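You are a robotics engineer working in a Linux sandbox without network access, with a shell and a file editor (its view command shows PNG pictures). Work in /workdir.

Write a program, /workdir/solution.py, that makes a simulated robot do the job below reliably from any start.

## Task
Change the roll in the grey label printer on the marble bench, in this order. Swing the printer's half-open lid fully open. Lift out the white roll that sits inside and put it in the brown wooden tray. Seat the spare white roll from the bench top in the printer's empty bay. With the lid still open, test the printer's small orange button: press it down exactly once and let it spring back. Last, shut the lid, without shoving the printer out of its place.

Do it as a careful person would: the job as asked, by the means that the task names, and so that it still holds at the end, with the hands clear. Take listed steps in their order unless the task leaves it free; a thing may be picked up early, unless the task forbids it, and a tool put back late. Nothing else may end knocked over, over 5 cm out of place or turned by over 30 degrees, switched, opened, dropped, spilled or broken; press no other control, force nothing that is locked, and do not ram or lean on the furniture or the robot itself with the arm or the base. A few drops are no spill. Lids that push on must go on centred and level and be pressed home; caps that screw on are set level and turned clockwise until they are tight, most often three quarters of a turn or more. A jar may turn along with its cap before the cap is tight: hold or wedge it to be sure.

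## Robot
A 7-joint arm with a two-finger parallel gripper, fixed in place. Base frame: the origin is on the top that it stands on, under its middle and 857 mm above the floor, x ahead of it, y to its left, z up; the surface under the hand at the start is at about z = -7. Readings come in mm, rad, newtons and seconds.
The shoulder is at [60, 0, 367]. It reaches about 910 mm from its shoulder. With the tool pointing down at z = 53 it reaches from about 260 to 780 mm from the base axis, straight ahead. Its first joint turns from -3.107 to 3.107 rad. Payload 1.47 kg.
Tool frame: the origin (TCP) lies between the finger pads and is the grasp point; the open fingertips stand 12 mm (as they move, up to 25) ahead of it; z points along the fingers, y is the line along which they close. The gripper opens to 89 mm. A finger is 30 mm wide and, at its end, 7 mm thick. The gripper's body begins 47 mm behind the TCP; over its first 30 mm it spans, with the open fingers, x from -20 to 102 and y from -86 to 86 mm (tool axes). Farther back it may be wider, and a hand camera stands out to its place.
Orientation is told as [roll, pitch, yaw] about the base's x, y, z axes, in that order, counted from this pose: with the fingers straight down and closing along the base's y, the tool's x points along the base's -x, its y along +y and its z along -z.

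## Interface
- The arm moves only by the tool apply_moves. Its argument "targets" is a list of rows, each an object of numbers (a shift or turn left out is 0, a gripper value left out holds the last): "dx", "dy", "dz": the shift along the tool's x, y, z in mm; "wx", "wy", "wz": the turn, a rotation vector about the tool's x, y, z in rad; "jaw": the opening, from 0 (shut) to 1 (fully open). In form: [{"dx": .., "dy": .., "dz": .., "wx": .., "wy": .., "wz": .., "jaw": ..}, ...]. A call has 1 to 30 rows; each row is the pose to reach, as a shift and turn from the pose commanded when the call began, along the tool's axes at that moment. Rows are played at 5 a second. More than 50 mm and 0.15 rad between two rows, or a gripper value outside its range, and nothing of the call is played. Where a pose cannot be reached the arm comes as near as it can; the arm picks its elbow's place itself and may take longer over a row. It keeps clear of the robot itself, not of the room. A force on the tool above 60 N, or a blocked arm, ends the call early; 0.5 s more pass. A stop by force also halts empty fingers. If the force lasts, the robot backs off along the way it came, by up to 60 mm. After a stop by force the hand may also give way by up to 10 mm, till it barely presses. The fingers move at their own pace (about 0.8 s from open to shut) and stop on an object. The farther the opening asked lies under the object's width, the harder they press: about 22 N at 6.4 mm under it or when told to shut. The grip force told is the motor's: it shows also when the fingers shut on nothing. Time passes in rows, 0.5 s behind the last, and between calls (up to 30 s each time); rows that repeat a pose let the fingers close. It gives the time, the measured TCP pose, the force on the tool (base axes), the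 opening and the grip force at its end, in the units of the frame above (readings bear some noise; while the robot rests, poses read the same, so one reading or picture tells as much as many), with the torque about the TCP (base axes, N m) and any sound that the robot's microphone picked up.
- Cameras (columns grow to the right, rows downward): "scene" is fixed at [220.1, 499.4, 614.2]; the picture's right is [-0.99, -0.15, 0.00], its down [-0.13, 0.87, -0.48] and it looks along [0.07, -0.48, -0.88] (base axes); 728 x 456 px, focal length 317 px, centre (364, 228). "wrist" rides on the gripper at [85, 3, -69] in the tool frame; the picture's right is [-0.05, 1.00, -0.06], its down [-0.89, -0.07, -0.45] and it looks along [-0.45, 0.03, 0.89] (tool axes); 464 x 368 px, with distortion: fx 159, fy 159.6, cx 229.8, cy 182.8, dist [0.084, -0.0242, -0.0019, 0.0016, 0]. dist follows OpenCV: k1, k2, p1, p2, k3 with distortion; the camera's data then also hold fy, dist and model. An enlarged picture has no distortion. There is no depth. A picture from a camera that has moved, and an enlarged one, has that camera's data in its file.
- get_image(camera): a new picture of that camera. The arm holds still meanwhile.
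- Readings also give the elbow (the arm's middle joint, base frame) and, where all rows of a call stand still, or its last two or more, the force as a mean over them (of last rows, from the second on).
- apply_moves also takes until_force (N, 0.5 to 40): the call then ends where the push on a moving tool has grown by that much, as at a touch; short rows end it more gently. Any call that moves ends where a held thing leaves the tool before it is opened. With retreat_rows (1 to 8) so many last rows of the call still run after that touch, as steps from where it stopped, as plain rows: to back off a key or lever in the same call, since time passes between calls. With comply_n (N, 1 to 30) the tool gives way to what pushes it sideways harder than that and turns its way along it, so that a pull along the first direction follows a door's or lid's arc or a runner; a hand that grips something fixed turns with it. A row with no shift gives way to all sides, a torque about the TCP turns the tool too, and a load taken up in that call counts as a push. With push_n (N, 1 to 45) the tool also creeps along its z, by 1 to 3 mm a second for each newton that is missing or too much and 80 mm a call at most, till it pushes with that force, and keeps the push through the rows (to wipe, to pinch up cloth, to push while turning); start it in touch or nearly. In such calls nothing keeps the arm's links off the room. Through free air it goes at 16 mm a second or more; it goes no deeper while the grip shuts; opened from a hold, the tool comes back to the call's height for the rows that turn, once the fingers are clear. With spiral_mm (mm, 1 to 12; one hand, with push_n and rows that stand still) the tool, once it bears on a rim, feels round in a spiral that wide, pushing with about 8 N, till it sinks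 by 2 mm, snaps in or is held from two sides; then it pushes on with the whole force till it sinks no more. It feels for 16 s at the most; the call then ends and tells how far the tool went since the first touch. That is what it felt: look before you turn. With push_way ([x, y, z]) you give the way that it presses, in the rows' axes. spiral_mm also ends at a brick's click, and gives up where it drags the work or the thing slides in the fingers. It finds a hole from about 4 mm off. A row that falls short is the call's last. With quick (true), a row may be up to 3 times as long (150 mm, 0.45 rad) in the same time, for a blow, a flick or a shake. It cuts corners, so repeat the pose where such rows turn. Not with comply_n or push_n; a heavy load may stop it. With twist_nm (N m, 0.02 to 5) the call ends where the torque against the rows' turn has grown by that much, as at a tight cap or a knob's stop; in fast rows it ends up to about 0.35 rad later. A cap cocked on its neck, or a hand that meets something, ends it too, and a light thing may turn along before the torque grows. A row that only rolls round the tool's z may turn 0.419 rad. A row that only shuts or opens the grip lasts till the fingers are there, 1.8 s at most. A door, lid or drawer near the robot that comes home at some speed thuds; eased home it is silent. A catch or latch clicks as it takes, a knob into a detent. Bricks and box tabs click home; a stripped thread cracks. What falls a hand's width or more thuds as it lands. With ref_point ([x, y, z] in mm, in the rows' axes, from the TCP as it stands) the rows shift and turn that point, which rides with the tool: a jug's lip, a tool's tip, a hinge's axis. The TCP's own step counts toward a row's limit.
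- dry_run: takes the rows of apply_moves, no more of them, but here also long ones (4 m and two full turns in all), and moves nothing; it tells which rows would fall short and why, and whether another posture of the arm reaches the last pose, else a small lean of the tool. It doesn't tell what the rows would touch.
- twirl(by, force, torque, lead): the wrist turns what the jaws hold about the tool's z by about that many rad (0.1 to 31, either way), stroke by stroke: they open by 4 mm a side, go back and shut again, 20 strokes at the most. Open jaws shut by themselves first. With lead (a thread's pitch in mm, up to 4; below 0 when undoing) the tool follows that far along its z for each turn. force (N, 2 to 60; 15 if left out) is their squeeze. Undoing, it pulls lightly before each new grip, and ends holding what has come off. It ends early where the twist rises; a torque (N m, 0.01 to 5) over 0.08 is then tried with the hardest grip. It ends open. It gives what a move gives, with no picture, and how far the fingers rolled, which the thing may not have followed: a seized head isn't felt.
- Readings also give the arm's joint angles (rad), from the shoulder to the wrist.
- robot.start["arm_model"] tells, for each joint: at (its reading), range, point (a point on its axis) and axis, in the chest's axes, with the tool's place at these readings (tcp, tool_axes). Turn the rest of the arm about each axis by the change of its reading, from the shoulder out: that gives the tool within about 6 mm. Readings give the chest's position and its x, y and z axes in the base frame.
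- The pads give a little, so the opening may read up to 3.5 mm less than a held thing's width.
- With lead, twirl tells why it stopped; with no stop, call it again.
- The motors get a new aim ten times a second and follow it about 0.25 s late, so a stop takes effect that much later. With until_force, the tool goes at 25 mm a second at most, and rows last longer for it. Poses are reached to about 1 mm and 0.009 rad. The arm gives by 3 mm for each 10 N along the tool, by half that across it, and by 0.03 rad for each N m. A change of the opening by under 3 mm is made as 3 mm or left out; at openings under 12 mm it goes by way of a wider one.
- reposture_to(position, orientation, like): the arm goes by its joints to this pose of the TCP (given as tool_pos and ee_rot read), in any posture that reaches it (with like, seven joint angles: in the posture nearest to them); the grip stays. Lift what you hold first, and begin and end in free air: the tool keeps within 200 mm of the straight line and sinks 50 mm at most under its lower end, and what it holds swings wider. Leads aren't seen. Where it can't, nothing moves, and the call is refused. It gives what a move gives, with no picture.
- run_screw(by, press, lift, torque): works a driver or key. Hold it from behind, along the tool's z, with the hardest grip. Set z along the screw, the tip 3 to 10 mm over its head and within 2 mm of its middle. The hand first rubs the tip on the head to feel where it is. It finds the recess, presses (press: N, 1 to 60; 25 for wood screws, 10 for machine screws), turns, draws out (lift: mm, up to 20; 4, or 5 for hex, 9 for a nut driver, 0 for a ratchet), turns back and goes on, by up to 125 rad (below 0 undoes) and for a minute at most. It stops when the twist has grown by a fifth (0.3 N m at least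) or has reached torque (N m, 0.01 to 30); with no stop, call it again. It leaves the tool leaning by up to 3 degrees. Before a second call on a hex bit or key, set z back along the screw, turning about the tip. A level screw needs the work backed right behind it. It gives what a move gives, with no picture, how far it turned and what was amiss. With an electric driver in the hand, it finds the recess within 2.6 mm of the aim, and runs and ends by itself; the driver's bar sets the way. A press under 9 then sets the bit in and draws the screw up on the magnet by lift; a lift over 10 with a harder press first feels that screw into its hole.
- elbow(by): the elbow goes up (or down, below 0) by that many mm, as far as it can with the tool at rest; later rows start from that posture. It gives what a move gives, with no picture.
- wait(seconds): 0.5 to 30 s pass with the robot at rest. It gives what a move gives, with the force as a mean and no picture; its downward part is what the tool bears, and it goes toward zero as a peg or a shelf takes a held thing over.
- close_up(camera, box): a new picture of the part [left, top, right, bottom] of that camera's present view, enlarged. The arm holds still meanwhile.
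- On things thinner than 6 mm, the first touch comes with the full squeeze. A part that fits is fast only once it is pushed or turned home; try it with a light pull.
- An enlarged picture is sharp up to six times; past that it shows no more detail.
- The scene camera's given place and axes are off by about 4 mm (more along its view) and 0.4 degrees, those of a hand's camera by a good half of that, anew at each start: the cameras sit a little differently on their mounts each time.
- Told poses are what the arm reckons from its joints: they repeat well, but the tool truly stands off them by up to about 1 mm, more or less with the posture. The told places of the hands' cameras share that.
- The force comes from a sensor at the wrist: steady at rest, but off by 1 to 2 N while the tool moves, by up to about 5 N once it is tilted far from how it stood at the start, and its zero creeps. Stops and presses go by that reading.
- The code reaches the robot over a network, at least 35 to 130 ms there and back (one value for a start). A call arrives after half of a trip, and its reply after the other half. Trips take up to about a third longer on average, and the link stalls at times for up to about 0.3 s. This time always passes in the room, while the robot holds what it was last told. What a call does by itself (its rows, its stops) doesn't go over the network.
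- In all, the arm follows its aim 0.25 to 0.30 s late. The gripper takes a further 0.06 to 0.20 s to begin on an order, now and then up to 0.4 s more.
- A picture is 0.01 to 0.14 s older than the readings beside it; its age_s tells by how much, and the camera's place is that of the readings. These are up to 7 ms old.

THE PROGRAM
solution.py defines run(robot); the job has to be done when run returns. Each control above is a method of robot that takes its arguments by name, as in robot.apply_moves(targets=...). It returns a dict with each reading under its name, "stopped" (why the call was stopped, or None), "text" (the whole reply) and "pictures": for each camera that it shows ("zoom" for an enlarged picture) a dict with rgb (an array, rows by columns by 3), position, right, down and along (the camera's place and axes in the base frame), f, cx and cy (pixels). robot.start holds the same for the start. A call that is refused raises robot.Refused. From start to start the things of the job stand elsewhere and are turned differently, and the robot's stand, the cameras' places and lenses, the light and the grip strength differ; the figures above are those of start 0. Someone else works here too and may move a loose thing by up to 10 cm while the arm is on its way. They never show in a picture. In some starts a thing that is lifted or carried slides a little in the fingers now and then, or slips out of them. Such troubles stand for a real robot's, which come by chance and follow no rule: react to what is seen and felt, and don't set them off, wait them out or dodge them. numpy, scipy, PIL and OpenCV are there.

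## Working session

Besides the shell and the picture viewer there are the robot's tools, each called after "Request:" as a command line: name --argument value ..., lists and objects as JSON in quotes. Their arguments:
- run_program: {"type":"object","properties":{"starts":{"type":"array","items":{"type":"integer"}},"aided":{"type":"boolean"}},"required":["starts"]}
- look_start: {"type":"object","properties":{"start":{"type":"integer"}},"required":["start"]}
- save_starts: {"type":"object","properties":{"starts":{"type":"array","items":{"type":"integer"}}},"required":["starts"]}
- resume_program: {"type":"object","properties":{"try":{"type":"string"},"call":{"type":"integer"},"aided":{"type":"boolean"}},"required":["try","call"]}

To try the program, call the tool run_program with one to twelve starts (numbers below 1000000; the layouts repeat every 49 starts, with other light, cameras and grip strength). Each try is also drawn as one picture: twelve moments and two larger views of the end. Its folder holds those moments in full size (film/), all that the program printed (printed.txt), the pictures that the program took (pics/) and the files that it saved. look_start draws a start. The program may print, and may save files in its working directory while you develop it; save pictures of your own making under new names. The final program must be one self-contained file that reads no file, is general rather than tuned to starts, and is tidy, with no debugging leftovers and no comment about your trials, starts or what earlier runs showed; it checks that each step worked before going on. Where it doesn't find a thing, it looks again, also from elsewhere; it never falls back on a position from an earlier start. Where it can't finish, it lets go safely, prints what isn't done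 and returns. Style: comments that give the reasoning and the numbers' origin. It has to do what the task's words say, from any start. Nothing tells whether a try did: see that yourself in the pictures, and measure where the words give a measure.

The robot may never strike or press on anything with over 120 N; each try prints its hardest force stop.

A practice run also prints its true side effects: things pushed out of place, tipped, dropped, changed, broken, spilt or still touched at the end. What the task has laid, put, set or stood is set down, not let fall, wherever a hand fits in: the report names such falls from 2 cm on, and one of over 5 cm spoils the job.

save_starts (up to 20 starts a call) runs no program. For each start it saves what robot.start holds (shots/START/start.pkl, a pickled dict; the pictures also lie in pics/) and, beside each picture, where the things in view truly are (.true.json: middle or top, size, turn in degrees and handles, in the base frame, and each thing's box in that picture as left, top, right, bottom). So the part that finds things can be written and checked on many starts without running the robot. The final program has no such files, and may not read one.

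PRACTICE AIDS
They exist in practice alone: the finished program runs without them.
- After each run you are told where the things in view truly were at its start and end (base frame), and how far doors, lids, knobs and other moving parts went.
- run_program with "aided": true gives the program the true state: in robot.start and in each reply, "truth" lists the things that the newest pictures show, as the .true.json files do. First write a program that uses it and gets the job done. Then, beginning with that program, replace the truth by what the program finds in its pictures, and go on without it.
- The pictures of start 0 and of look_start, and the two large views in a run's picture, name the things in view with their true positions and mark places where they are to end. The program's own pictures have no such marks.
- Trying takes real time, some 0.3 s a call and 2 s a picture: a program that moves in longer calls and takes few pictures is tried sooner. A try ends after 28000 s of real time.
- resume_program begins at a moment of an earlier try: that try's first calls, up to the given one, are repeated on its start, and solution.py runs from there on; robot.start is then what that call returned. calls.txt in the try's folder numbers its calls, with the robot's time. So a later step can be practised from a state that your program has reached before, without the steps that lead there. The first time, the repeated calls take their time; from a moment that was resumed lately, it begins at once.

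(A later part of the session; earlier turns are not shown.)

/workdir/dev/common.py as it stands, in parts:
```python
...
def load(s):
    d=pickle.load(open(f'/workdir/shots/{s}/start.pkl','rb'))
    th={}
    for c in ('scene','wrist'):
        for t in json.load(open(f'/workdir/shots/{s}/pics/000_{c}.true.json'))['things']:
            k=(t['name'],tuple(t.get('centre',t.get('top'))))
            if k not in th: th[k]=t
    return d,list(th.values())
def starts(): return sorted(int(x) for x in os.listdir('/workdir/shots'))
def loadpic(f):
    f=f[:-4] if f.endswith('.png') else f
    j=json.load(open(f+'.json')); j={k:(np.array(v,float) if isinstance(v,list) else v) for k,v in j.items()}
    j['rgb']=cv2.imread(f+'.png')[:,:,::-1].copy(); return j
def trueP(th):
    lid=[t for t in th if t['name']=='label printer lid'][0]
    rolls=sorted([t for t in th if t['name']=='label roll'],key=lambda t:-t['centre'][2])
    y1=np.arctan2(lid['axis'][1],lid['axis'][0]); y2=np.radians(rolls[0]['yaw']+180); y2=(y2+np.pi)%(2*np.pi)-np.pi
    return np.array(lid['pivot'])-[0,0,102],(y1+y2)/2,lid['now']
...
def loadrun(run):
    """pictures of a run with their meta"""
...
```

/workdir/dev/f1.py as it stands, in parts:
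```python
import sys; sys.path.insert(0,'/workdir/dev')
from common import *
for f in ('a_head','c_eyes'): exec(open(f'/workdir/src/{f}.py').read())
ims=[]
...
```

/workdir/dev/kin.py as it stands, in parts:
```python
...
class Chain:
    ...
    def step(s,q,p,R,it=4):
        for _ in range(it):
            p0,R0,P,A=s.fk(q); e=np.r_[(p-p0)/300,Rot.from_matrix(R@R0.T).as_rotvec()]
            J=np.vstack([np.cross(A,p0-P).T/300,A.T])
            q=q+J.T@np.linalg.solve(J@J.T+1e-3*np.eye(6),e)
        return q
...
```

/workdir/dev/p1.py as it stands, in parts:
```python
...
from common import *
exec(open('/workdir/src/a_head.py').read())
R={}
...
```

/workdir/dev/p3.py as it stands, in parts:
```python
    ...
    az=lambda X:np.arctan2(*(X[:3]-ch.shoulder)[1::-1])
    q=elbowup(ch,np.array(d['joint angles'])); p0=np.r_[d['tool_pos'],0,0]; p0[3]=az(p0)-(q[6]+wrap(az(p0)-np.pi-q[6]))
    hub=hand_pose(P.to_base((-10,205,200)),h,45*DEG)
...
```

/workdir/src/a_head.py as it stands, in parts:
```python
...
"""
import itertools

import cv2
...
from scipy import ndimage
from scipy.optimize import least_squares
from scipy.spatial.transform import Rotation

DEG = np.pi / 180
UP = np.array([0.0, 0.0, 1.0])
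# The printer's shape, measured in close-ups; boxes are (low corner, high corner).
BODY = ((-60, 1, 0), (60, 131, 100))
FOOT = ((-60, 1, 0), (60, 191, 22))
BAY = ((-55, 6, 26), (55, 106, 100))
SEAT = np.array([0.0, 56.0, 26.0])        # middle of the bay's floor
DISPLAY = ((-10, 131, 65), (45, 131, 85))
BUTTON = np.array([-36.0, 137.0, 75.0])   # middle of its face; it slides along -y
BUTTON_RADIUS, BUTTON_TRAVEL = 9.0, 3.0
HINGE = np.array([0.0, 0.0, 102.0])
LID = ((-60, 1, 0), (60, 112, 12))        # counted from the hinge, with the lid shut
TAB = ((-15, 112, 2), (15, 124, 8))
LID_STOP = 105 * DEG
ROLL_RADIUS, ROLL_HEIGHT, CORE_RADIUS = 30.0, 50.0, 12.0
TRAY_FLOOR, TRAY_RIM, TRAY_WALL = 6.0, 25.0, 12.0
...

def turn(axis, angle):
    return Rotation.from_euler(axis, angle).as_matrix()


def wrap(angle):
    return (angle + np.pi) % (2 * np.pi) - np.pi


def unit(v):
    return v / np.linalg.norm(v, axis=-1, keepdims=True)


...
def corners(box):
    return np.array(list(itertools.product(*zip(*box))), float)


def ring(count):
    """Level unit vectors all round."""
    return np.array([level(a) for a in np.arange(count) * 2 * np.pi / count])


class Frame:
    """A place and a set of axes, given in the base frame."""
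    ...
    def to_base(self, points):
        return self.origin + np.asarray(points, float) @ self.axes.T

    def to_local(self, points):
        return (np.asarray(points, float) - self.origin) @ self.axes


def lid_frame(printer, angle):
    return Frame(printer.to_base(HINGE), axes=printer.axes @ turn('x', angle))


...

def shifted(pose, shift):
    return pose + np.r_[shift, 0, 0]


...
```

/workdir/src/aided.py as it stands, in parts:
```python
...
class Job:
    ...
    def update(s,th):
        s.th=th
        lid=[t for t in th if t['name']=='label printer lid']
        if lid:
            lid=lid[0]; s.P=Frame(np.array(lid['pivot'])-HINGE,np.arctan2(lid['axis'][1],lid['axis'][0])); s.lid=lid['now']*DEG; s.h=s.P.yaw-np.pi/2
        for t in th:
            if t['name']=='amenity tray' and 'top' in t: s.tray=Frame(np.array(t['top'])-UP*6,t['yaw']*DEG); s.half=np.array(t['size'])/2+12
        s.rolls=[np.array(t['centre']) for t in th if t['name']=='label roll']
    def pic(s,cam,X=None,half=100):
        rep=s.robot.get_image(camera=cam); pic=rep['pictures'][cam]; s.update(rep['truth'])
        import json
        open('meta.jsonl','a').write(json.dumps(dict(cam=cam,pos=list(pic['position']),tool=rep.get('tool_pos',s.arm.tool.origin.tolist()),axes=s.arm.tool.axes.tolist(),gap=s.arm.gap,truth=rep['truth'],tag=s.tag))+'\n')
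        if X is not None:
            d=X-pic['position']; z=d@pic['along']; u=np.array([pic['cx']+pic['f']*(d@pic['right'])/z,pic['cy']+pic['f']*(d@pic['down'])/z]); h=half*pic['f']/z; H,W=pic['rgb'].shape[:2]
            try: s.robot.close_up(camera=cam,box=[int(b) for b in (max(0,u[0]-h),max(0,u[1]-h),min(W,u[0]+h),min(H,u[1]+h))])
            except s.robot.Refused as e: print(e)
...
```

View /workdir/pics/s1.png

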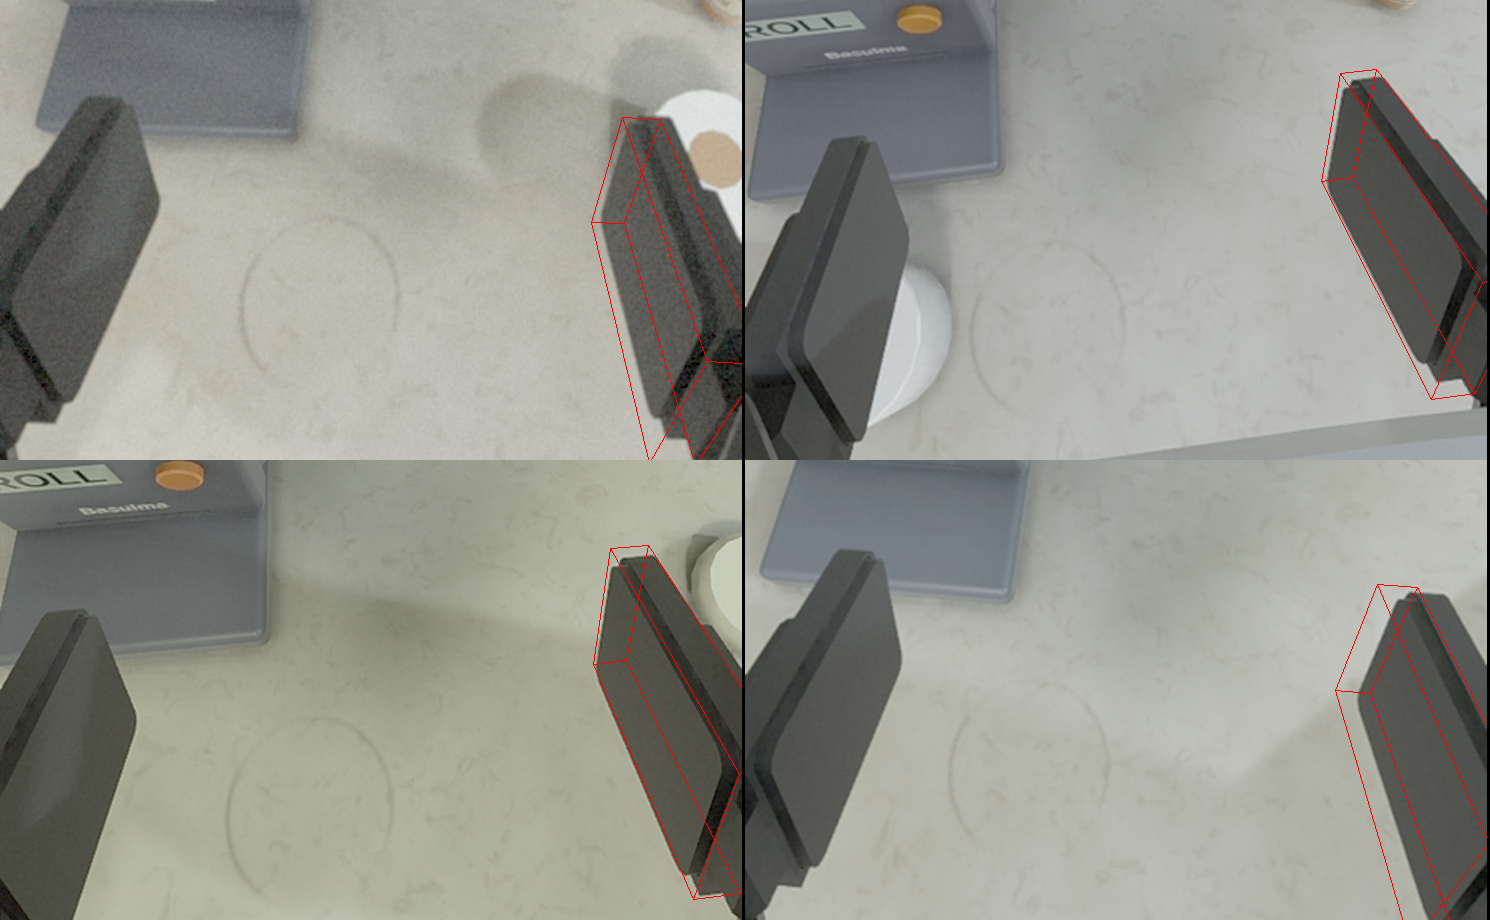

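```bash
cd /workdir && cat > src/c_eyes.py <<'EOF'
# ---------------------------------------------------------------- pictures

# Colours as red, green and blue over those of the marble, which takes out the cast.
MARBLE, GREY, BLACK = (1, 1, 1), (0.39, 0.42, 0.49), (0.22, 0.22, 0.23)
WOOD, ORANGE, SCREEN = (0.46, 0.30, 0.27), (0.95, 0.56, 0.27), (0.76, 0.86, 0.84)
PAPER, CARD = (1.20, 1.23, 1.30), (1.02, 0.81, 0.62)


def tint(colour):
    """Lightness and two hue values. Shadows change the first alone, so it counts less."""
    return np.log(colour) @ np.array([[1 / 3, 1 / 3, 1 / 3], [2, 0, -2], [2, -4, 2]]).T


class Picture:
    """A picture without lens distortion or colour cast, and where it was taken from."""

    def __init__(self, shot, offset=0.0, covers=(), marble=None):
        rgb = np.asarray(shot['rgb'], np.float32) + 8  # keeps the grain of black in bounds
        self.size = np.array(rgb.shape[1::-1])
        self.f, self.centre = shot['f'], np.array([shot['cx'], shot['cy']])
        self.camera = Frame(np.array(shot['position']) + offset,
                            axes=np.c_[shot['right'], shot['down'], shot['along']])
        self.covers = list(covers)
        if shot.get('dist') is not None:
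            lens, ideal = (np.array([[self.f, 0, shot['cx']], [0, fy, shot['cy']], [0, 0, 1]])
                           for fy in (shot['fy'], self.f))
            maps = cv2.initUndistortRectifyMap(lens, np.array(shot['dist']), None, ideal,
                                               rgb.shape[1::-1], cv2.CV_32FC1)
            rgb = cv2.remap(rgb, *maps, cv2.INTER_LINEAR, borderMode=cv2.BORDER_REPLICATE)
        if marble is None:  # most of what is bright in this room is marble or pale tile
            light = rgb.sum(2)
            marble = np.median(rgb[light >= np.median(light)], 0)
        self.marble = marble
        self.colour = cv2.GaussianBlur(rgb / marble, (0, 0), 0.6)
        self.tint = tint(self.colour).astype(np.float32)

    def project(self, points):
        local = self.camera.to_local(points)
        return self.centre + self.f * local[..., :2] / np.maximum(local[..., 2:], 5.0)

    def scale(self, points):
        """Pixels to a mm."""
        return self.f / np.maximum(self.camera.to_local(points)[..., 2], 5.0)

    def hull(self, points):
        """Those of the points that span their outline, in order."""
        return points[cv2.convexHull(self.project(points).astype(np.float32), returnPoints=False).ravel()]

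    @functools.cached_property
    def clear(self):
        """The pixels that the hand doesn't hide, less a border."""
        mask = np.pad(np.ones(self.size[::-1] - 4, np.uint8), 2)
        for cover in self.covers:
            cv2.fillConvexPoly(mask, self.project(self.hull(cover)).round().astype(np.int32), 0)
        return mask > 0

    def pick(self, layer, pixels):
        index = np.clip(pixels + 0.5, 0, self.size - 1).astype(int)
        return layer[index[..., 1], index[..., 0]]

    def shows(self, points):
        return self.pick(self.clear, self.project(points))


# A convex piece of a thing: the points that span it, its colour and that round
# it, how many mm from its edge these hold, and how many samples its edge gets.
Part = collections.namedtuple('Part', 'points inner outer depth count')


class Outline:
    """Samples along the visible edges of a thing's parts, which come back to front."""

    def __init__(self, picture, parts):
        self.picture = picture
        hulls, first, found = [], 0, []
        for part in parts:
            pixels = picture.project(part.points)
            order = cv2.convexHull(pixels.astype(np.float32), returnPoints=False).ravel()
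            edges = pixels[np.roll(order, -1)] - pixels[order]
            lengths = np.hypot(*edges.T) + 1e-9
            hulls.append((first + order, pixels[order], edges[:, ::-1] * (1, -1) / lengths[:, None], lengths))
            first += len(pixels)
        points = np.vstack([part.points for part in parts])
        for i, (part, (order, _, normals, lengths)) in enumerate(zip(parts, hulls)):
            along = np.interp(np.arange(0.5, part.count) / max(part.count, 1),
                              np.r_[0, lengths.cumsum()] / lengths.sum(), np.arange(len(order) + 1))
            edge = along.astype(int)
            blend = np.zeros((part.count, len(points)))
            blend[np.arange(part.count), order[edge]] = 1 - along + edge
            blend[np.arange(part.count), np.roll(order, -1)[edge]] += along - edge
            beside = picture.project(blend @ points) + 0.3 * normals[edge]
            seen = np.ones(part.count, bool)
            for j, (other, (_, pixels, outward, _)) in enumerate(zip(parts, hulls)):
                if j > i or (j < i and other.inner == part.inner):
                    seen &= (beside @ outward.T > (pixels * outward).sum(1)).any(1)
            looks = np.tile(np.r_[tint(part.inner), tint(part.outer), part.depth], (seen.sum(), 1))
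            found.append((blend[seen], normals[edge][seen], looks))
        self.blend, self.normals, looks = (np.vstack(column) for column in zip(*found))
        self.inner, self.outer, self.depth = looks[:, :3], looks[:, 3:6], looks[:, 6]
        self.step = (self.inner - self.outer) / np.sum((self.inner - self.outer) ** 2, 1)[:, None]
        self.points = self.blend @ points
        self.pixels, self.scale = picture.project(self.points), picture.scale(self.points)

    def match(self, shifts=np.zeros((1, 3)), sharpness=1.0):
        """For each shift of the thing: how well the colours on both sides fit, 0 to 1."""
        picture = self.picture
        pixels = picture.project(self.points + shifts[:, None])
        across = self.normals * np.maximum(self.depth * self.scale / sharpness, 1.3)[:, None]
        inner, outer = (picture.pick(picture.tint, pixels + side * across) for side in (-1, 1))
        contrast = np.clip(((inner - outer) * self.step).sum(-1) / 0.6, 0, 1)
        slack = 0.25 + 0.25 * np.hypot(*self.inner.T[1:])
        wrong = (((inner - self.inner) * (0.4, 1, 1)) ** 2).sum(-1) / slack ** 2
        # A sample that is out of sight speaks neither for nor against.
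        return np.where(picture.pick(picture.clear, pixels), contrast / (1 + wrong ** 2 / 4), 0.2).mean(1)

    def edges(self, reach):
        """For each sample: how many mm outward the nearest good edge lies, and its weight."""
        ticks = np.linspace(-1, 1, 41)
        span = np.maximum(reach * self.scale, 3.0)
        spots = self.pixels[:, None] + (span[:, None] * ticks)[..., None] * self.normals[:, None]
        colour = cv2.remap(self.picture.colour, spots.astype(np.float32), None, cv2.INTER_LINEAR,
                           borderMode=cv2.BORDER_REPLICATE)
        # Taken as linear round the mean: the logarithm would pull edges to the dark side.
        profile = (tint(np.exp(colour / colour.mean(1, keepdims=True))) * self.step[:, None]).sum(-1)
        blur = max(1.0, 16 / np.median(span))
        drop = -ndimage.gaussian_filter1d(profile, blur, order=1, mode='nearest') * blur * 4
        rows, best = np.arange(len(drop)), 1 + (drop * np.exp(-ticks ** 2))[:, 1:-1].argmax(1)
        before, peak, after = (drop[rows, best + k] for k in (-1, 0, 1))
        best = best + np.clip((after - before) / (4 * peak - 2 * before - 2 * after + 1e-9), -1, 1)
        weight = np.clip((peak - 0.15) / 0.45, 0, 1) * self.picture.pick(self.picture.clear, self.pixels)
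        return (best / 20 - 1) * span / self.scale, weight

    def moved(self, parts):
        """How many mm outward each sample goes if the thing has these parts instead."""
        pixels = self.picture.project(self.blend @ np.vstack([part.points for part in parts]))
        return ((pixels - self.pixels) * self.normals).sum(1) / self.scale


def fit(shape, values, spread, pictures, reach):
    """Move a shape's outline onto the edges within reach (mm); gives values and match.

    shape(values, eye) lists the parts. spread tells how far each value may be off.
    """
    guess, spread = np.array(values, float), np.array(spread, float)
    free = np.diag(spread)[spread > 0]
    change = np.zeros(len(free))
    for width in np.geomspace(reach, 2.0, 7):
        values, slopes, misses = guess + change @ free, [np.eye(len(free))], [-change]
        for picture in pictures:
            eye = picture.camera.origin
            outline = Outline(picture, shape(values, eye))
            miss, weight = outline.edges(width)
            slope = np.array([outline.moved(shape(values + 0.01 * way, eye)) for way in free]).T / 0.01
            weight /= np.hypot(0.5, 1 / outline.scale) * np.hypot(1, 3 * miss / width)
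            slopes.append(slope * weight[:, None])
            misses.append(miss * weight)
        change = change + np.linalg.lstsq(np.vstack(slopes), np.concatenate(misses), rcond=None)[0]
    values = guess + change @ free
    return values, np.mean([Outline(p, shape(values, p.camera.origin)).match(sharpness=3) for p in pictures])


def sweep(shape, guesses, radius, step, picture, count):
    """Slide guesses over the bench, radius mm each way; gives the best distinct values."""
    found = []
    ticks = np.arange(-7, 8) * step
    shifts = np.array([(x, y, 0) for x in ticks for y in ticks])
    tiles = np.arange(-round(radius / step / 15), round(radius / step / 15) + 1) * 15 * step
    for guess, x, y in itertools.product(guesses, tiles, tiles):
        values = np.r_[guess[0] + x, guess[1] + y, guess[2:]]
        near = shifts[np.hypot(*(shifts[:, :2] + (x, y)).T) <= radius]
        near = near[picture.shows(values[:3] + near)]
        if len(near):
            # Over one tile the outline hardly changes, so it is only shifted.
            match = Outline(picture, shape(values, picture.camera.origin)).match(near)
            values[:3] += near[match.argmax()]
            found.append((match.max(), values))
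    return [values for _, values in sorted(found, key=lambda pair: -pair[0])[:count]]

EOF
cat > src/d_shapes.py <<'EOF'
# ---------------------------------------------------------------- the things' shapes

RING = ring(20)


@functools.lru_cache
def rounded(box, radius):
    """Points that span a box with rounded edges."""
    cap = unit(corners(((0, 0, 0), (1, 1, 1)))[1:]) * radius - radius
    signs = corners(((-1, -1, -1), (1, 1, 1)))
    return (corners(box)[:, None] + signs[:, None] * cap).reshape(-1, 3)


def printer_shape(values, eye):
    """values: the printer's origin, its yaw and the lid's angle."""
    printer = Frame(values[:3], values[3])
    lid = lid_frame(printer, values[4])
    parts = [Part(frame.to_base(rounded(box, radius)), GREY, MARBLE, depth, count)
             for frame, box, radius, depth, count in (
                 (printer, BODY, 4, 10, 48), (printer, FOOT, 4, 10, 48), (lid, LID, 3, 6, 40), (lid, TAB, 2, 3, 8))]
    if printer.to_local(eye)[1] > BUTTON[1] + 0.15 * np.linalg.norm(eye - values[:3]):
        rim = BUTTON + BUTTON_RADIUS * RING[:, [0, 2, 1]]
        parts += [Part(printer.to_base(corners(DISPLAY)), SCREEN, GREY, 3, 16),
                  Part(printer.to_base(np.r_[rim, rim - (0, 6, 0)]), ORANGE, GREY, 5, 16)]
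    return parts


def tray_shape(values, eye):
    """values: the place under the tray's middle, its yaw, and half its length and width."""
    half = np.array([values[4], values[5], 0])
    signs = corners(((-1, -1, 0), (1, 1, 0)))[::2]
    points = np.r_[signs * (half - 6), signs * half + UP * TRAY_RIM]
    return [Part(Frame(values[:3], values[3]).to_base(points), WOOD, MARBLE, 18, 64)]


def standing_roll_shape(values, eye):
    """values: the roll's middle."""
    top = values[:3] + UP * ROLL_HEIGHT / 2
    return [Part(top + ROLL_RADIUS * RING, PAPER, MARBLE, 6, 16),
            Part(top + CORE_RADIUS * RING, CARD, PAPER, 7, 24)]


def fingers_shape(tool, gap):
    """The open fingertips; the values are their seeming shift in the tool's frame."""
    pad = np.r_[corners(((-14.2, 0, -24), (14.2, 2.5, 11.3))), corners(((-15, 2.5, -24), (15, 7, 12)))]
    back = corners(((-13, 3, -50), (17, 14, -2)))

    def shape(values, eye):
        return [Part(tool.to_base((points + (0, gap / 2, 0)) * (1, side, 1) + values), BLACK, MARBLE, 3, count)
                for side in (-1, 1) for points, count in ((pad, 60), (back, 0))]
    return shape


def hand_covers(tool, gap, holding):
    """Point sets that span what the hand hides, a little larger than it is."""
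    tip = finger_length(gap) + 3
    finger = np.r_[corners(((-18, -3, -10), (18, 12, 0))), corners(((-20, -3, -60), (20, 36, -40)))]
    covers = [(finger + (0, gap / 2, tip)) * (1, side, 1) for side in (-1, 1)]
    covers = [tool.to_base(c) for c in covers + [corners(((-22, -88, -75), (22, 88, -45)))]]
    if holding:
        covers.append(tool.origin + (ROLL_RADIUS + 8) * RING)
    return covers

EOF
python3 - <<'EOF'
import re
p='/workdir/src/a_head.py'; s=open(p).read()
s=s.replace("import itertools\n","import collections\nimport functools\nimport itertools\n").replace("from scipy.optimize import least_squares\n","")
s=s.replace('''def turn(axis, angle):
    return Rotation.from_euler(axis, angle).as_matrix()
''','''def turn(axis, angle):
    """The matrix of a turn about 'x', 'y' or 'z'."""
    return cv2.Rodrigues(np.eye(3)['xyz'.index(axis)] * angle)[0]
''')
s=s.replace('''def shifted(pose''','''def finger_length(gap):
    """The fingers swing on 55 mm links, from 12 mm ahead of the TCP when open to 25 when shut."""
    return np.sqrt(55 ** 2 - (gap / 2 - 9) ** 2) - 30


def shifted(pose''')
open(p,'w').write(s)
EOF
cat > dev/v0.py <<'EOF'
import sys,time; sys.path.insert(0,'/workdir/dev')
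import os; os.environ['OMP_NUM_THREADS']='1'; os.environ['OPENBLAS_NUM_THREADS']='1'
from common import *
cv2.setNumThreads(1)
for f in ('a_head','b_arm','c_eyes','d_shapes'): exec(compile(open(f'/workdir/src/{f}.py').read(),f,'exec'))
def draw(pic,parts,k=1,crop=None,reach=3):
    im=cv2.resize((255*np.clip(pic.colour/1.5,0,1)**.7).astype(np.uint8)[:,:,::-1],None,fx=k,fy=k,interpolation=cv2.INTER_CUBIC)
    im[cv2.resize((~pic.clear).astype(np.uint8),im.shape[1::-1])>0,0]=120
    o=Outline(pic,parts); m,w=o.edges(reach)
    for u,ww in zip(o.pixels,w): cv2.circle(im,tuple((((u+.5)*k-.5)*8).round().astype(int)),10,(0,int(255*ww),255-int(255*ww)),-1,cv2.LINE_AA,3)
    if crop:
        c=((o.pixels.min(0)+o.pixels.max(0))/2*k).astype(int); im=cv2.getRectSubPix(im,(crop,crop),tuple(map(float,c)))
    return im
def sheet(ims,cols,name='s1'):
    H=max(i.shape[0] for i in ims); W=max(i.shape[1] for i in ims); ims=[np.pad(i,((0,H-i.shape[0]),(0,W-i.shape[1]),(0,0))) for i in ims]
    ims+=[ims[0]*0]*(-len(ims)%cols); cv2.imwrite(f'/workdir/pics/{name}.png',np.vstack([np.hstack(ims[j:j+cols]) for j in range(0,len(ims),cols)]))
def starttool(d): return Frame(d['tool_pos'],axes=Rotation.from_euler('xyz',d['ee_rot']).as_matrix()@np.diag([-1.,1,-1]))
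def pmap(f,xs):
    import multiprocessing as mp
    with mp.Pool(os.cpu_count()) as p: return p.map(f,xs,1)
EOF
cat > dev/v1.py <<'EOF'
from v0 import *
V=[]
for s in starts():
    d,th=load(s); pic=Picture(d['pictures']['wrist']); sh=fingers_shape(starttool(d),88.9)
    v,m=fit(sh,(0,0,0),(4,4,4),[pic],7); V.append(np.r_[v,m]); 
    if s in (3,5,10,30,34) or m<.6: print(s,v,round(m,2))
V=np.array(V); print(V.mean(0),V.std(0),abs(V).max(0))
ims=[]
for run in ('008_start3','008_start5','008_start10','008_start30','008_start34'):
    f,m=[(f,m) for f,m in loadrun(run) if m['tag']=='fingers' and 'zoom' in f][0]
    pic=Picture(loadpic(f)); sh=fingers_shape(Frame(m['tool'],axes=np.array(m['axes'])),88.9)
    v,q=fit(sh,(0,0,0),(4,4,4),[pic],7); print(run,v,q); ims.append(draw(pic,sh(v,0),1.5))
sheet(ims[1:],2)
EOF
nproc; cd dev && python3 v1.py
```

```text
2
3 [-0.73  3.09 -2.27] 0.75
5 [ 1.29  0.78 -0.43] 0.56
9 [ 1.26  0.27 -1.8 ] 0.54
10 [ 0.03 -1.07 -2.54] 0.78
18 [ 0.55 -1.23  0.13] 0.6
30 [-1.65  0.49 -0.62] 0.63
34 [ 3.44  1.66 -4.32] 0.73
35 [-1.03 -0.01 -0.16] 0.56
36 [ 2.43  0.33 -2.32] 0.6
[ 0.71  0.18 -1.6   0.71] [1.95 1.2  2.57 0.08] [4.4  3.09 6.72 0.86]
008_start3 [-0.9   3.44 -1.83] 0.8893951659854368
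008_start5 [ 0.91  1.31 -0.29] 0.8323593124345595
008_start10 [-0.01 -0.75 -2.51] 0.901510828129429
008_start30 [-1.59  0.88 -0.32] 0.8185361288318185
008_start34 [ 3.02  1.79 -4.11] 0.9183078851759042
```

View /workdir/pics/s1.png

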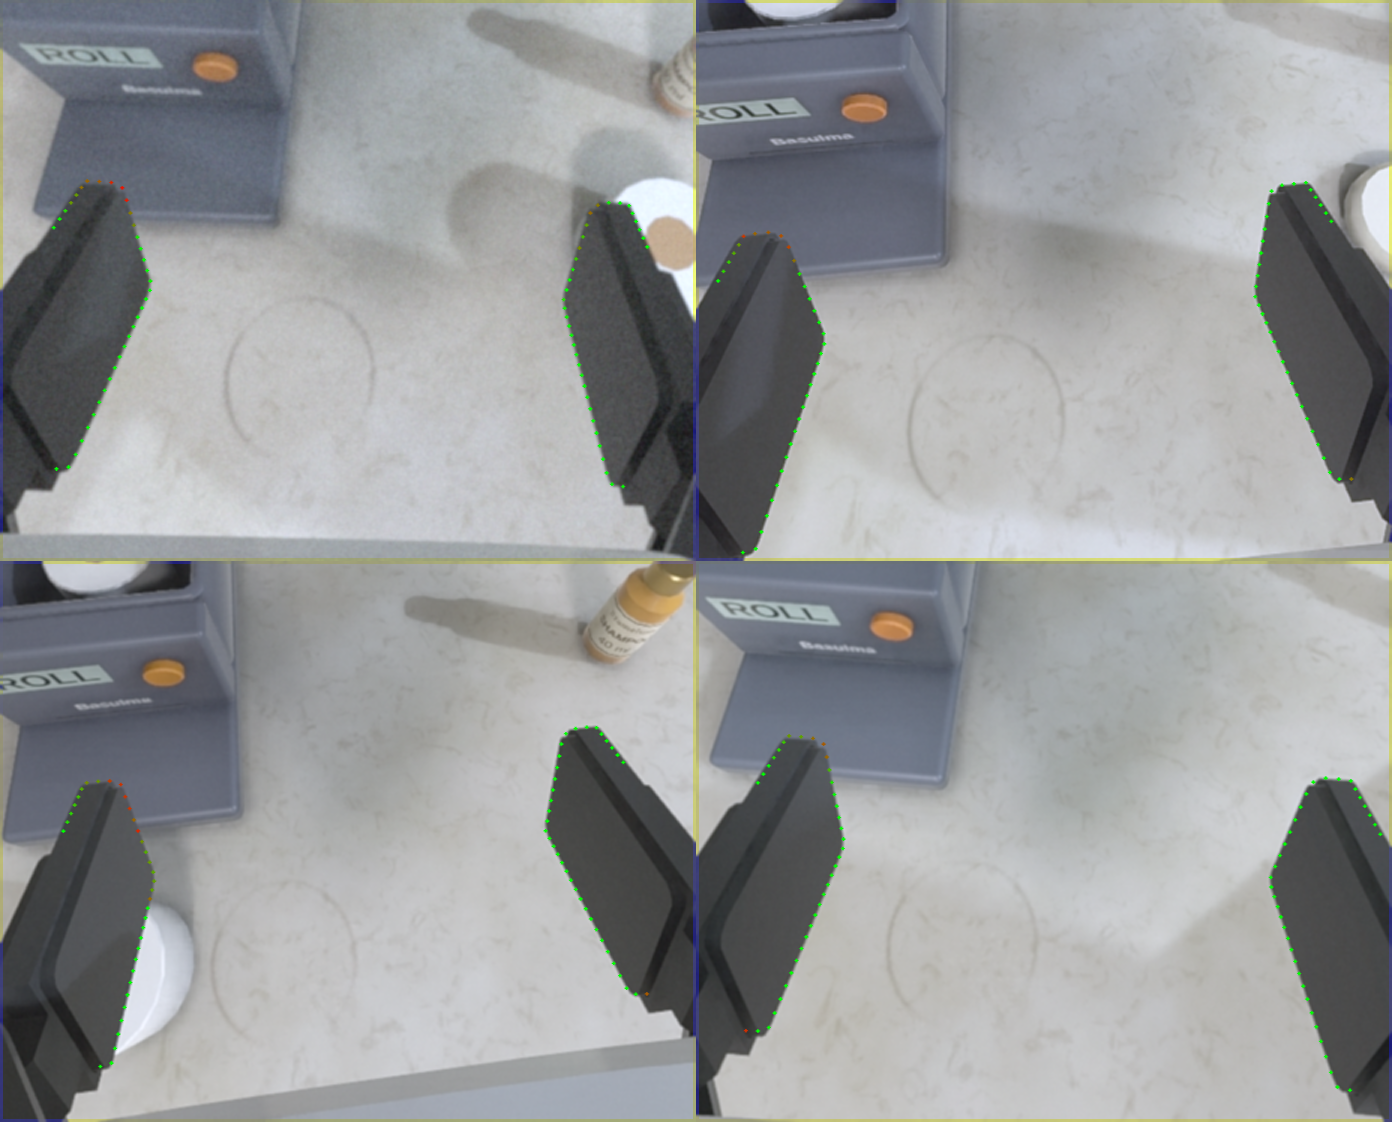

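```bash
cd /workdir && cat > dev/v2.py <<'EOF'
from v0 import *
ims=[]
for run in ('007_start1','008_start3','008_start5','008_start10','008_start30','008_start34'):
    d,th=load(int(run.split('start')[1])); off,_=fit(fingers_shape(starttool(d),88.9),(0,0,0),(4,4,4),[Picture(d['pictures']['wrist'])],7)
    L=loadrun(run); pics=[]
    for i,(f,m) in enumerate(L):
        if m['tag']=='look' and 'zoom' in f:
            T=Frame(m['tool'],axes=np.array(m['axes'])); full=Picture(loadpic(L[i-1][0]))
            pics.append(Picture(loadpic(f),-T.axes@off,hand_covers(T,m['gap'],False),full.marble))
    o,yaw,lid=trueP(th); P=Frame(o,yaw); tv=np.r_[o,yaw,lid*DEG]; g=tv+[6,-6,4,.04,-.1]
    out=[]
    for ps in ([pics[0]],[pics[1]],pics):
        t=time.time(); v,q=fit(printer_shape,g,(15,15,8,.1,.2),ps,20); out.append(np.r_[P.to_local(v[:3]),(v-tv)[3:]/DEG,q].round(1))
    print(run,off.round(1),*out,round(time.time()-t,2))
    ims.append(draw(pics[len(ims)%2],printer_shape(v,pics[0].camera.origin),1.05))
sheet(ims,3)
EOF
cd dev && python3 v2.py
```

```text
007_start1 [1.6 0.8 2.2] [ 2.3 -1.3 -1.6  0.8  0.5  0.6] [ 0.1 -1.   0.  -0.   0.3  0.6] [ 0.9 -0.9 -0.3  0.4  0.3  0.6] 0.04
008_start3 [-0.7  3.1 -2.3] [-1.6 -0.7  1.3 -0.2 -0.3  0.7] [ 0.4 -0.5  1.1 -0.1 -0.4  0.6] [-0.6 -1.3  0.2 -0.1 -0.   0.7] 0.04
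008_start5 [ 1.3  0.8 -0.4] [-1.3  0.1 -0.   0.7 -0.2  0.6] [ 2.1 -0.5  1.7  0.7 -0.5  0.6] [-0.5 -1.6 -1.1  0.4  0.1  0.6] 0.03
008_start10 [ 0.  -1.1 -2.5] [ 0.3 -1.3  0.8  0.4 -0.2  0.7] [ 0.9 -1.7  1.8 -0.1 -0.3  0.7] [ 0.6 -2.1  0.5  0.2 -0.1  0.6] 0.04
008_start30 [-1.7  0.5 -0.6] [ 1.5  0.8 -2.7  0.5  0.6  0.7] [ 0.4 -0.4 -3.2  0.   0.6  0.6] [ 1.3  0.3 -2.7  0.3  0.6  0.6] 0.03
008_start34 [ 3.4  1.7 -4.3] [ 0.4  0.2  0.5  0.3 -0.1  0.7] [ 1.4 -0.6  0.4  0.3 -0.1  0.6] [ 1.  -0.6 -0.   0.3  0.   0.6] 0.03
```

View /workdir/pics/s1.png

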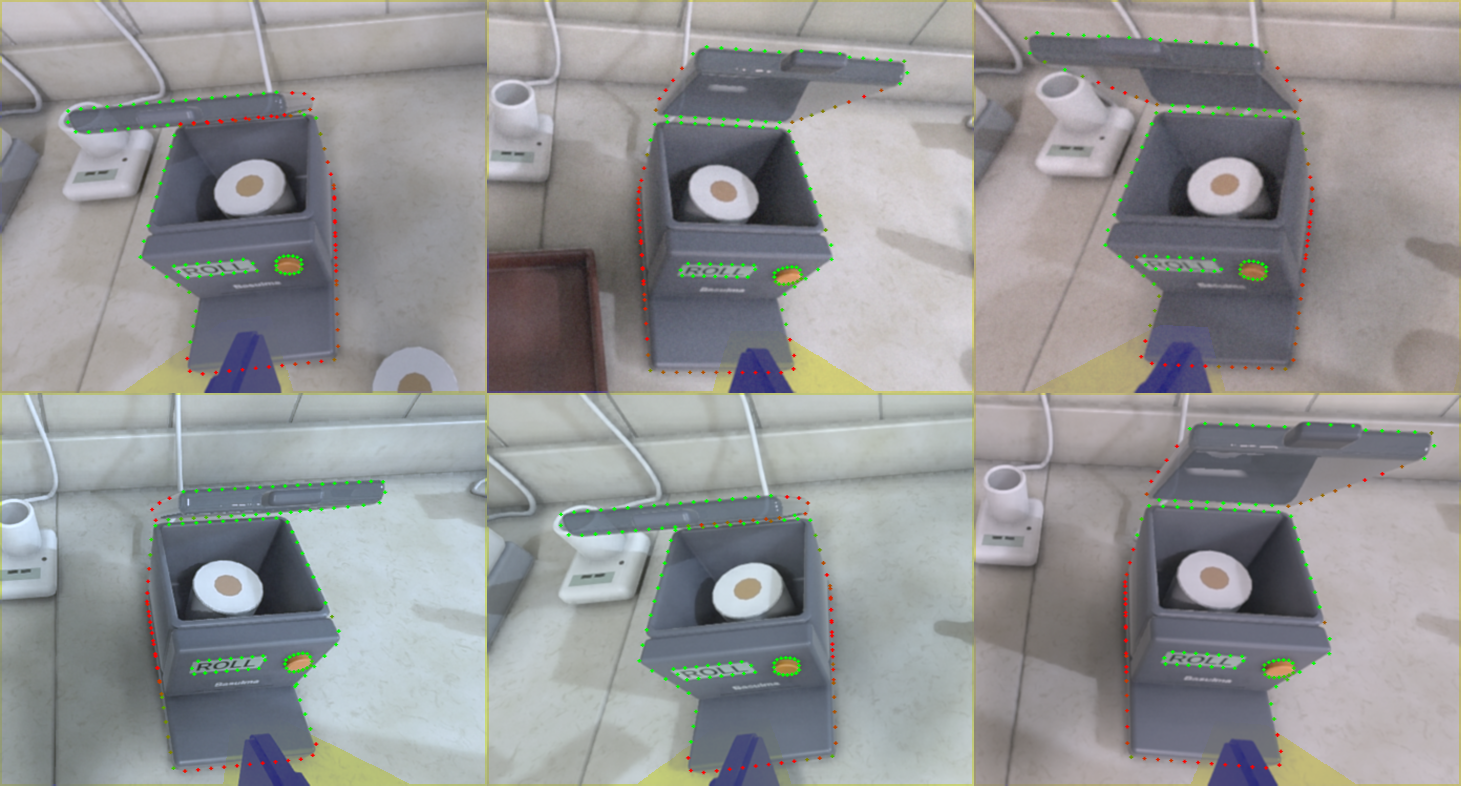

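```bash
cd /workdir && cat > dev/v3.py <<'EOF'
from v0 import *
names='bw by0 by1 bz0 bz1 br fw fy1 fz0 fz1 fr lw ly0 ly1 lz0 lz1 ty tz1 dx0 dx1 dz0 dz1 bx bY bz bR'.split()
G=np.array([60,1,131,10,100,4, 59,190,4,22,5, 60,1,112,0,12, 124,8, -10,45,65,85, -36,137,75,9.])
SP=np.array([.01,2,2,5,.01,2, 2,3,4,3,2, 2,2,2,2,2, 2,2, 2,2,2,2, 1,1,1,1])
def shape(values,eye):
    p=dict(zip(names,values[5:])); globals().update(p)
    printer = Frame(values[:3], values[3]); lid = lid_frame(printer, values[4]); rd=rounded.__wrapped__
    parts = [Part(frame.to_base(rd(box, radius)), GREY, MARBLE, depth, count) for frame, box, radius, depth, count in (
      (printer, ((-bw,by0,bz0),(bw,by1,bz1)), br, 10, 90), (printer, ((-fw,by0,fz0),(fw,fy1,fz1)), fr, 10, 90), (lid, ((-lw,ly0,lz0),(lw,ly1,lz1)), 3, 6, 80), (lid, ((-15,110,2),(15,ty,tz1)), 2, 3, 20))]
    rim = np.array([bx,bY,bz]) + bR * RING[:, [0, 2, 1]]
    return parts+[Part(printer.to_base(corners(((dx0,by1,dz0),(dx1,by1,dz1)))), SCREEN, GREY, 3, 30),Part(printer.to_base(np.r_[rim, rim - (0, bY-by1, 0)]), ORANGE, GREY, 5, 20)]
A=[];ims=[]
for run in ('007_start1','008_start3','008_start5','008_start10','008_start30','008_start34'):
    d,th=load(int(run.split('start')[1])); off,_=fit(fingers_shape(starttool(d),88.9),(0,0,0),(4,4,4),[Picture(d['pictures']['wrist'])],7)
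    L=loadrun(run); pics=[]
    for i,(f,m) in enumerate(L):
        if m['tag']=='look' and 'zoom' in f:
            T=Frame(m['tool'],axes=np.array(m['axes'])); full=Picture(loadpic(L[i-1][0]))
            pics.append(Picture(loadpic(f),-T.axes@off,hand_covers(T,m['gap'],False),full.marble))
    o,yaw,lid=trueP(th); P=Frame(o,yaw); tv=np.r_[o,yaw,lid*DEG]
    v,q=fit(shape,np.r_[tv,G],np.r_[1,1,1,.01,.02,SP],pics,8); A.append(v[5:]); print(P.to_local(v[:3]),q)
    ims.append(draw(pics[len(ims)%2],shape(v,0),1.5))
A=np.array(A); print(' '.join('%s %.1f±%.1f'%x for x in zip(names,A.mean(0),A.std(0))))
sheet(ims[1:3],2)
EOF
cd dev && python3 v3.py
```

```text
[ 0.59 -0.59  0.96] 0.6834380829849074
[-0.74 -0.95  0.89] 0.6824019335915881
[-0.16 -1.05 -0.32] 0.6131078170191658
[ 0.66 -1.32  1.27] 0.6375680015452606
[ 1.11  0.32 -1.41] 0.6229986169254313
[ 1.03 -0.38  0.93] 0.6479692775142462
bw 60.0±0.0 by0 0.4±0.8 by1 131.0±0.3 bz0 10.0±0.3 bz1 100.0±0.0 br 5.3±0.2 fw 58.8±0.2 fy1 190.7±0.9 fz0 3.8±0.3 fz1 21.5±0.4 fr 4.8±0.1 lw 58.8±0.3 ly0 1.2±0.3 ly1 110.5±0.4 lz0 -0.3±0.5 lz1 12.2±0.3 ty 124.1±0.1 tz1 8.2±0.2 dx0 -9.4±0.4 dx1 46.0±0.4 dz0 64.5±0.2 dz1 84.0±0.2 bx -35.8±0.2 bY 136.7±0.1 bz 74.2±0.1 bR 8.3±0.1
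```

View /workdir/pics/s1.png

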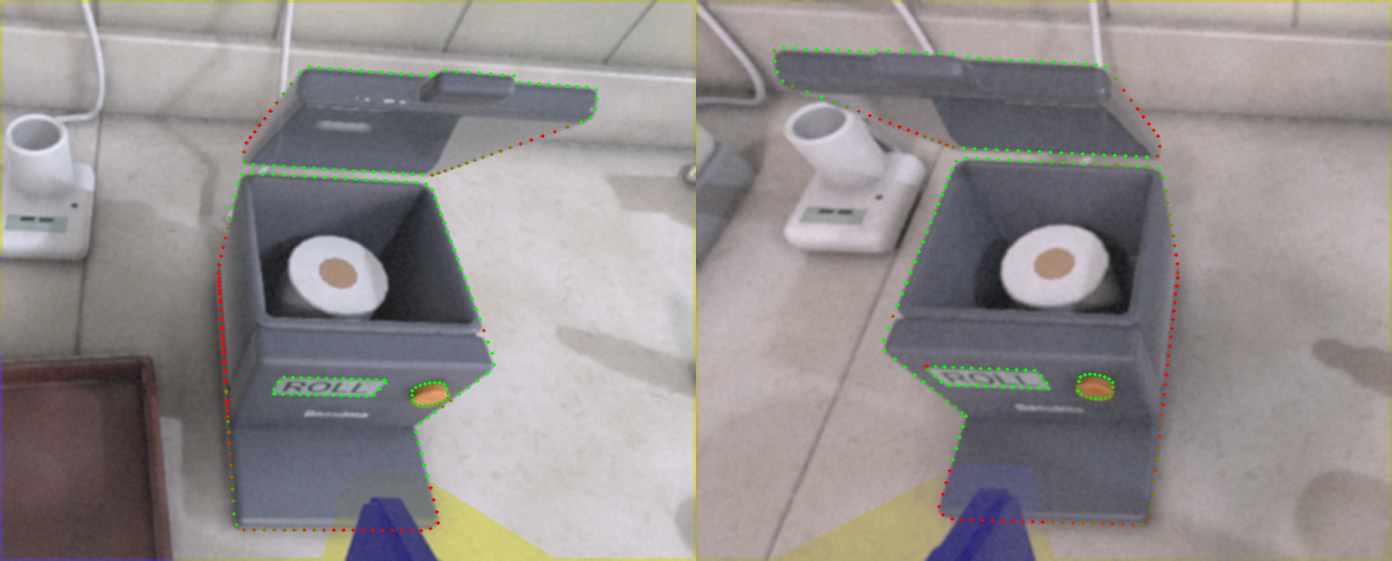

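```bash
cd /workdir && python3 - <<'EOF'
p='/workdir/src/a_head.py'; s=open(p).read()
s=s.replace("BODY = ((-60, 1, 0), (60, 131, 100))","BODY = ((-60, 0, 4), (60, 131, 100))").replace("FOOT = ((-60, 1, 0), (60, 191, 22))","FOOT = ((-59, 0, 4), (59, 191, 22))")
s=s.replace("LID = ((-60, 1, 0), (60, 112, 12)) ","LID = ((-59, 1, 0), (59, 111, 12)) ").replace("TAB = ((-15, 112, 2)","TAB = ((-15, 109, 2)").replace("((-10, 131, 65), (45, 131, 85))","((-9.5, 131, 65), (46, 131, 84.5))").replace("= 9.0, 3.0","= 8.5, 3.0")
open(p,'w').write(s)
p='/workdir/src/d_shapes.py'; s=open(p).read()
s=s.replace("(printer, BODY, 4, 10, 48), (printer, FOOT, 4, 10, 48), (lid, LID, 3, 6, 40)","(printer, BODY, 5, 12, 48), (printer, FOOT, 5, 12, 40), (lid, LID, 3, 6, 30)")
open(p,'w').write(s)
EOF
cat > dev/v4.py <<'EOF'
from v0 import *
def one(s):
    d,th=load(s); o,yaw,lid=trueP(th); P=Frame(o,yaw); tv=np.r_[o,yaw,lid*DEG]; out='%2d'%s
    for cam in ('scene','wrist'):
        pic=Picture(d['pictures'][cam],0,hand_covers(starttool(d),88.9,False)); t=time.time()
        C=sweep(printer_shape,[(0,0,-7,y,45*DEG) for y in np.arange(0,360,15)*DEG],900,12,pic,25); t1=time.time()-t
        F=sorted([fit(printer_shape,c,(20,20,2,.2,.2),[pic],20) for c in C],key=lambda x:-x[1])
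        good=[np.linalg.norm(v[:2]-o[:2])<35 and abs(wrap(v[3]-yaw))<.2 for v,q in F]
        g=[f for f,k in zip(F,good) if k]; b=[f for f,k in zip(F,good) if not k]
        out+=' | %s %s true %.2f false %.2f %s %.0fs'%(cam,'OK ' if good[0] else 'BAD',g[0][1] if g else 0,b[0][1] if b else 0,np.r_[P.to_local(F[0][0][:3])[:2],wrap(F[0][0]-tv)[3:]/DEG].round().astype(int),t1)
    return out
for l in pmap(one,starts()): print(l)
EOF
cd dev && time python3 v4.py
```

```text
multiprocessing.pool.RemoteTraceback: 
"""
Traceback (most recent call last):
  File "/workdir/dev/v4.py", line 7, in one
    F=sorted([fit(printer_shape,c,(20,20,2,.2,.2),[pic],20) for c in C],key=lambda x:-x[1])
              ~~~^^^^^^^^^^^^^^^^^^^^^^^^^^^^^^^^^^^^^^^^^^
  File "c_eyes", line 153, in fit
  File "c_eyes", line 135, in moved
ValueError: matmul: Input operand 1 has a mismatch in its core dimension 0, with gufunc signature (n?,k),(k,m?)->(n?,m?) (size 224 is different from 272)
"""

The above exception was the direct cause of the following exception:

Traceback (most recent call last):
  File "/workdir/dev/v4.py", line 12, in <module>
    for l in pmap(one,starts()): print(l)
             ~~~~^^^^^^^^^^^^^^
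  File "/workdir/dev/v0.py", line 20, in pmap
    with mp.Pool(os.cpu_count()) as p: return p.map(f,xs,1)
                                              ~~~~~^^^^^^^^
ValueError: matmul: Input operand 1 has a mismatch in its core dimension 0, with gufunc signature (n?,k),(k,m?)->(n?,m?) (size 224 is different from 272)

real	2m11.333s
user	4m14.992s
sys	0m0.470s
```

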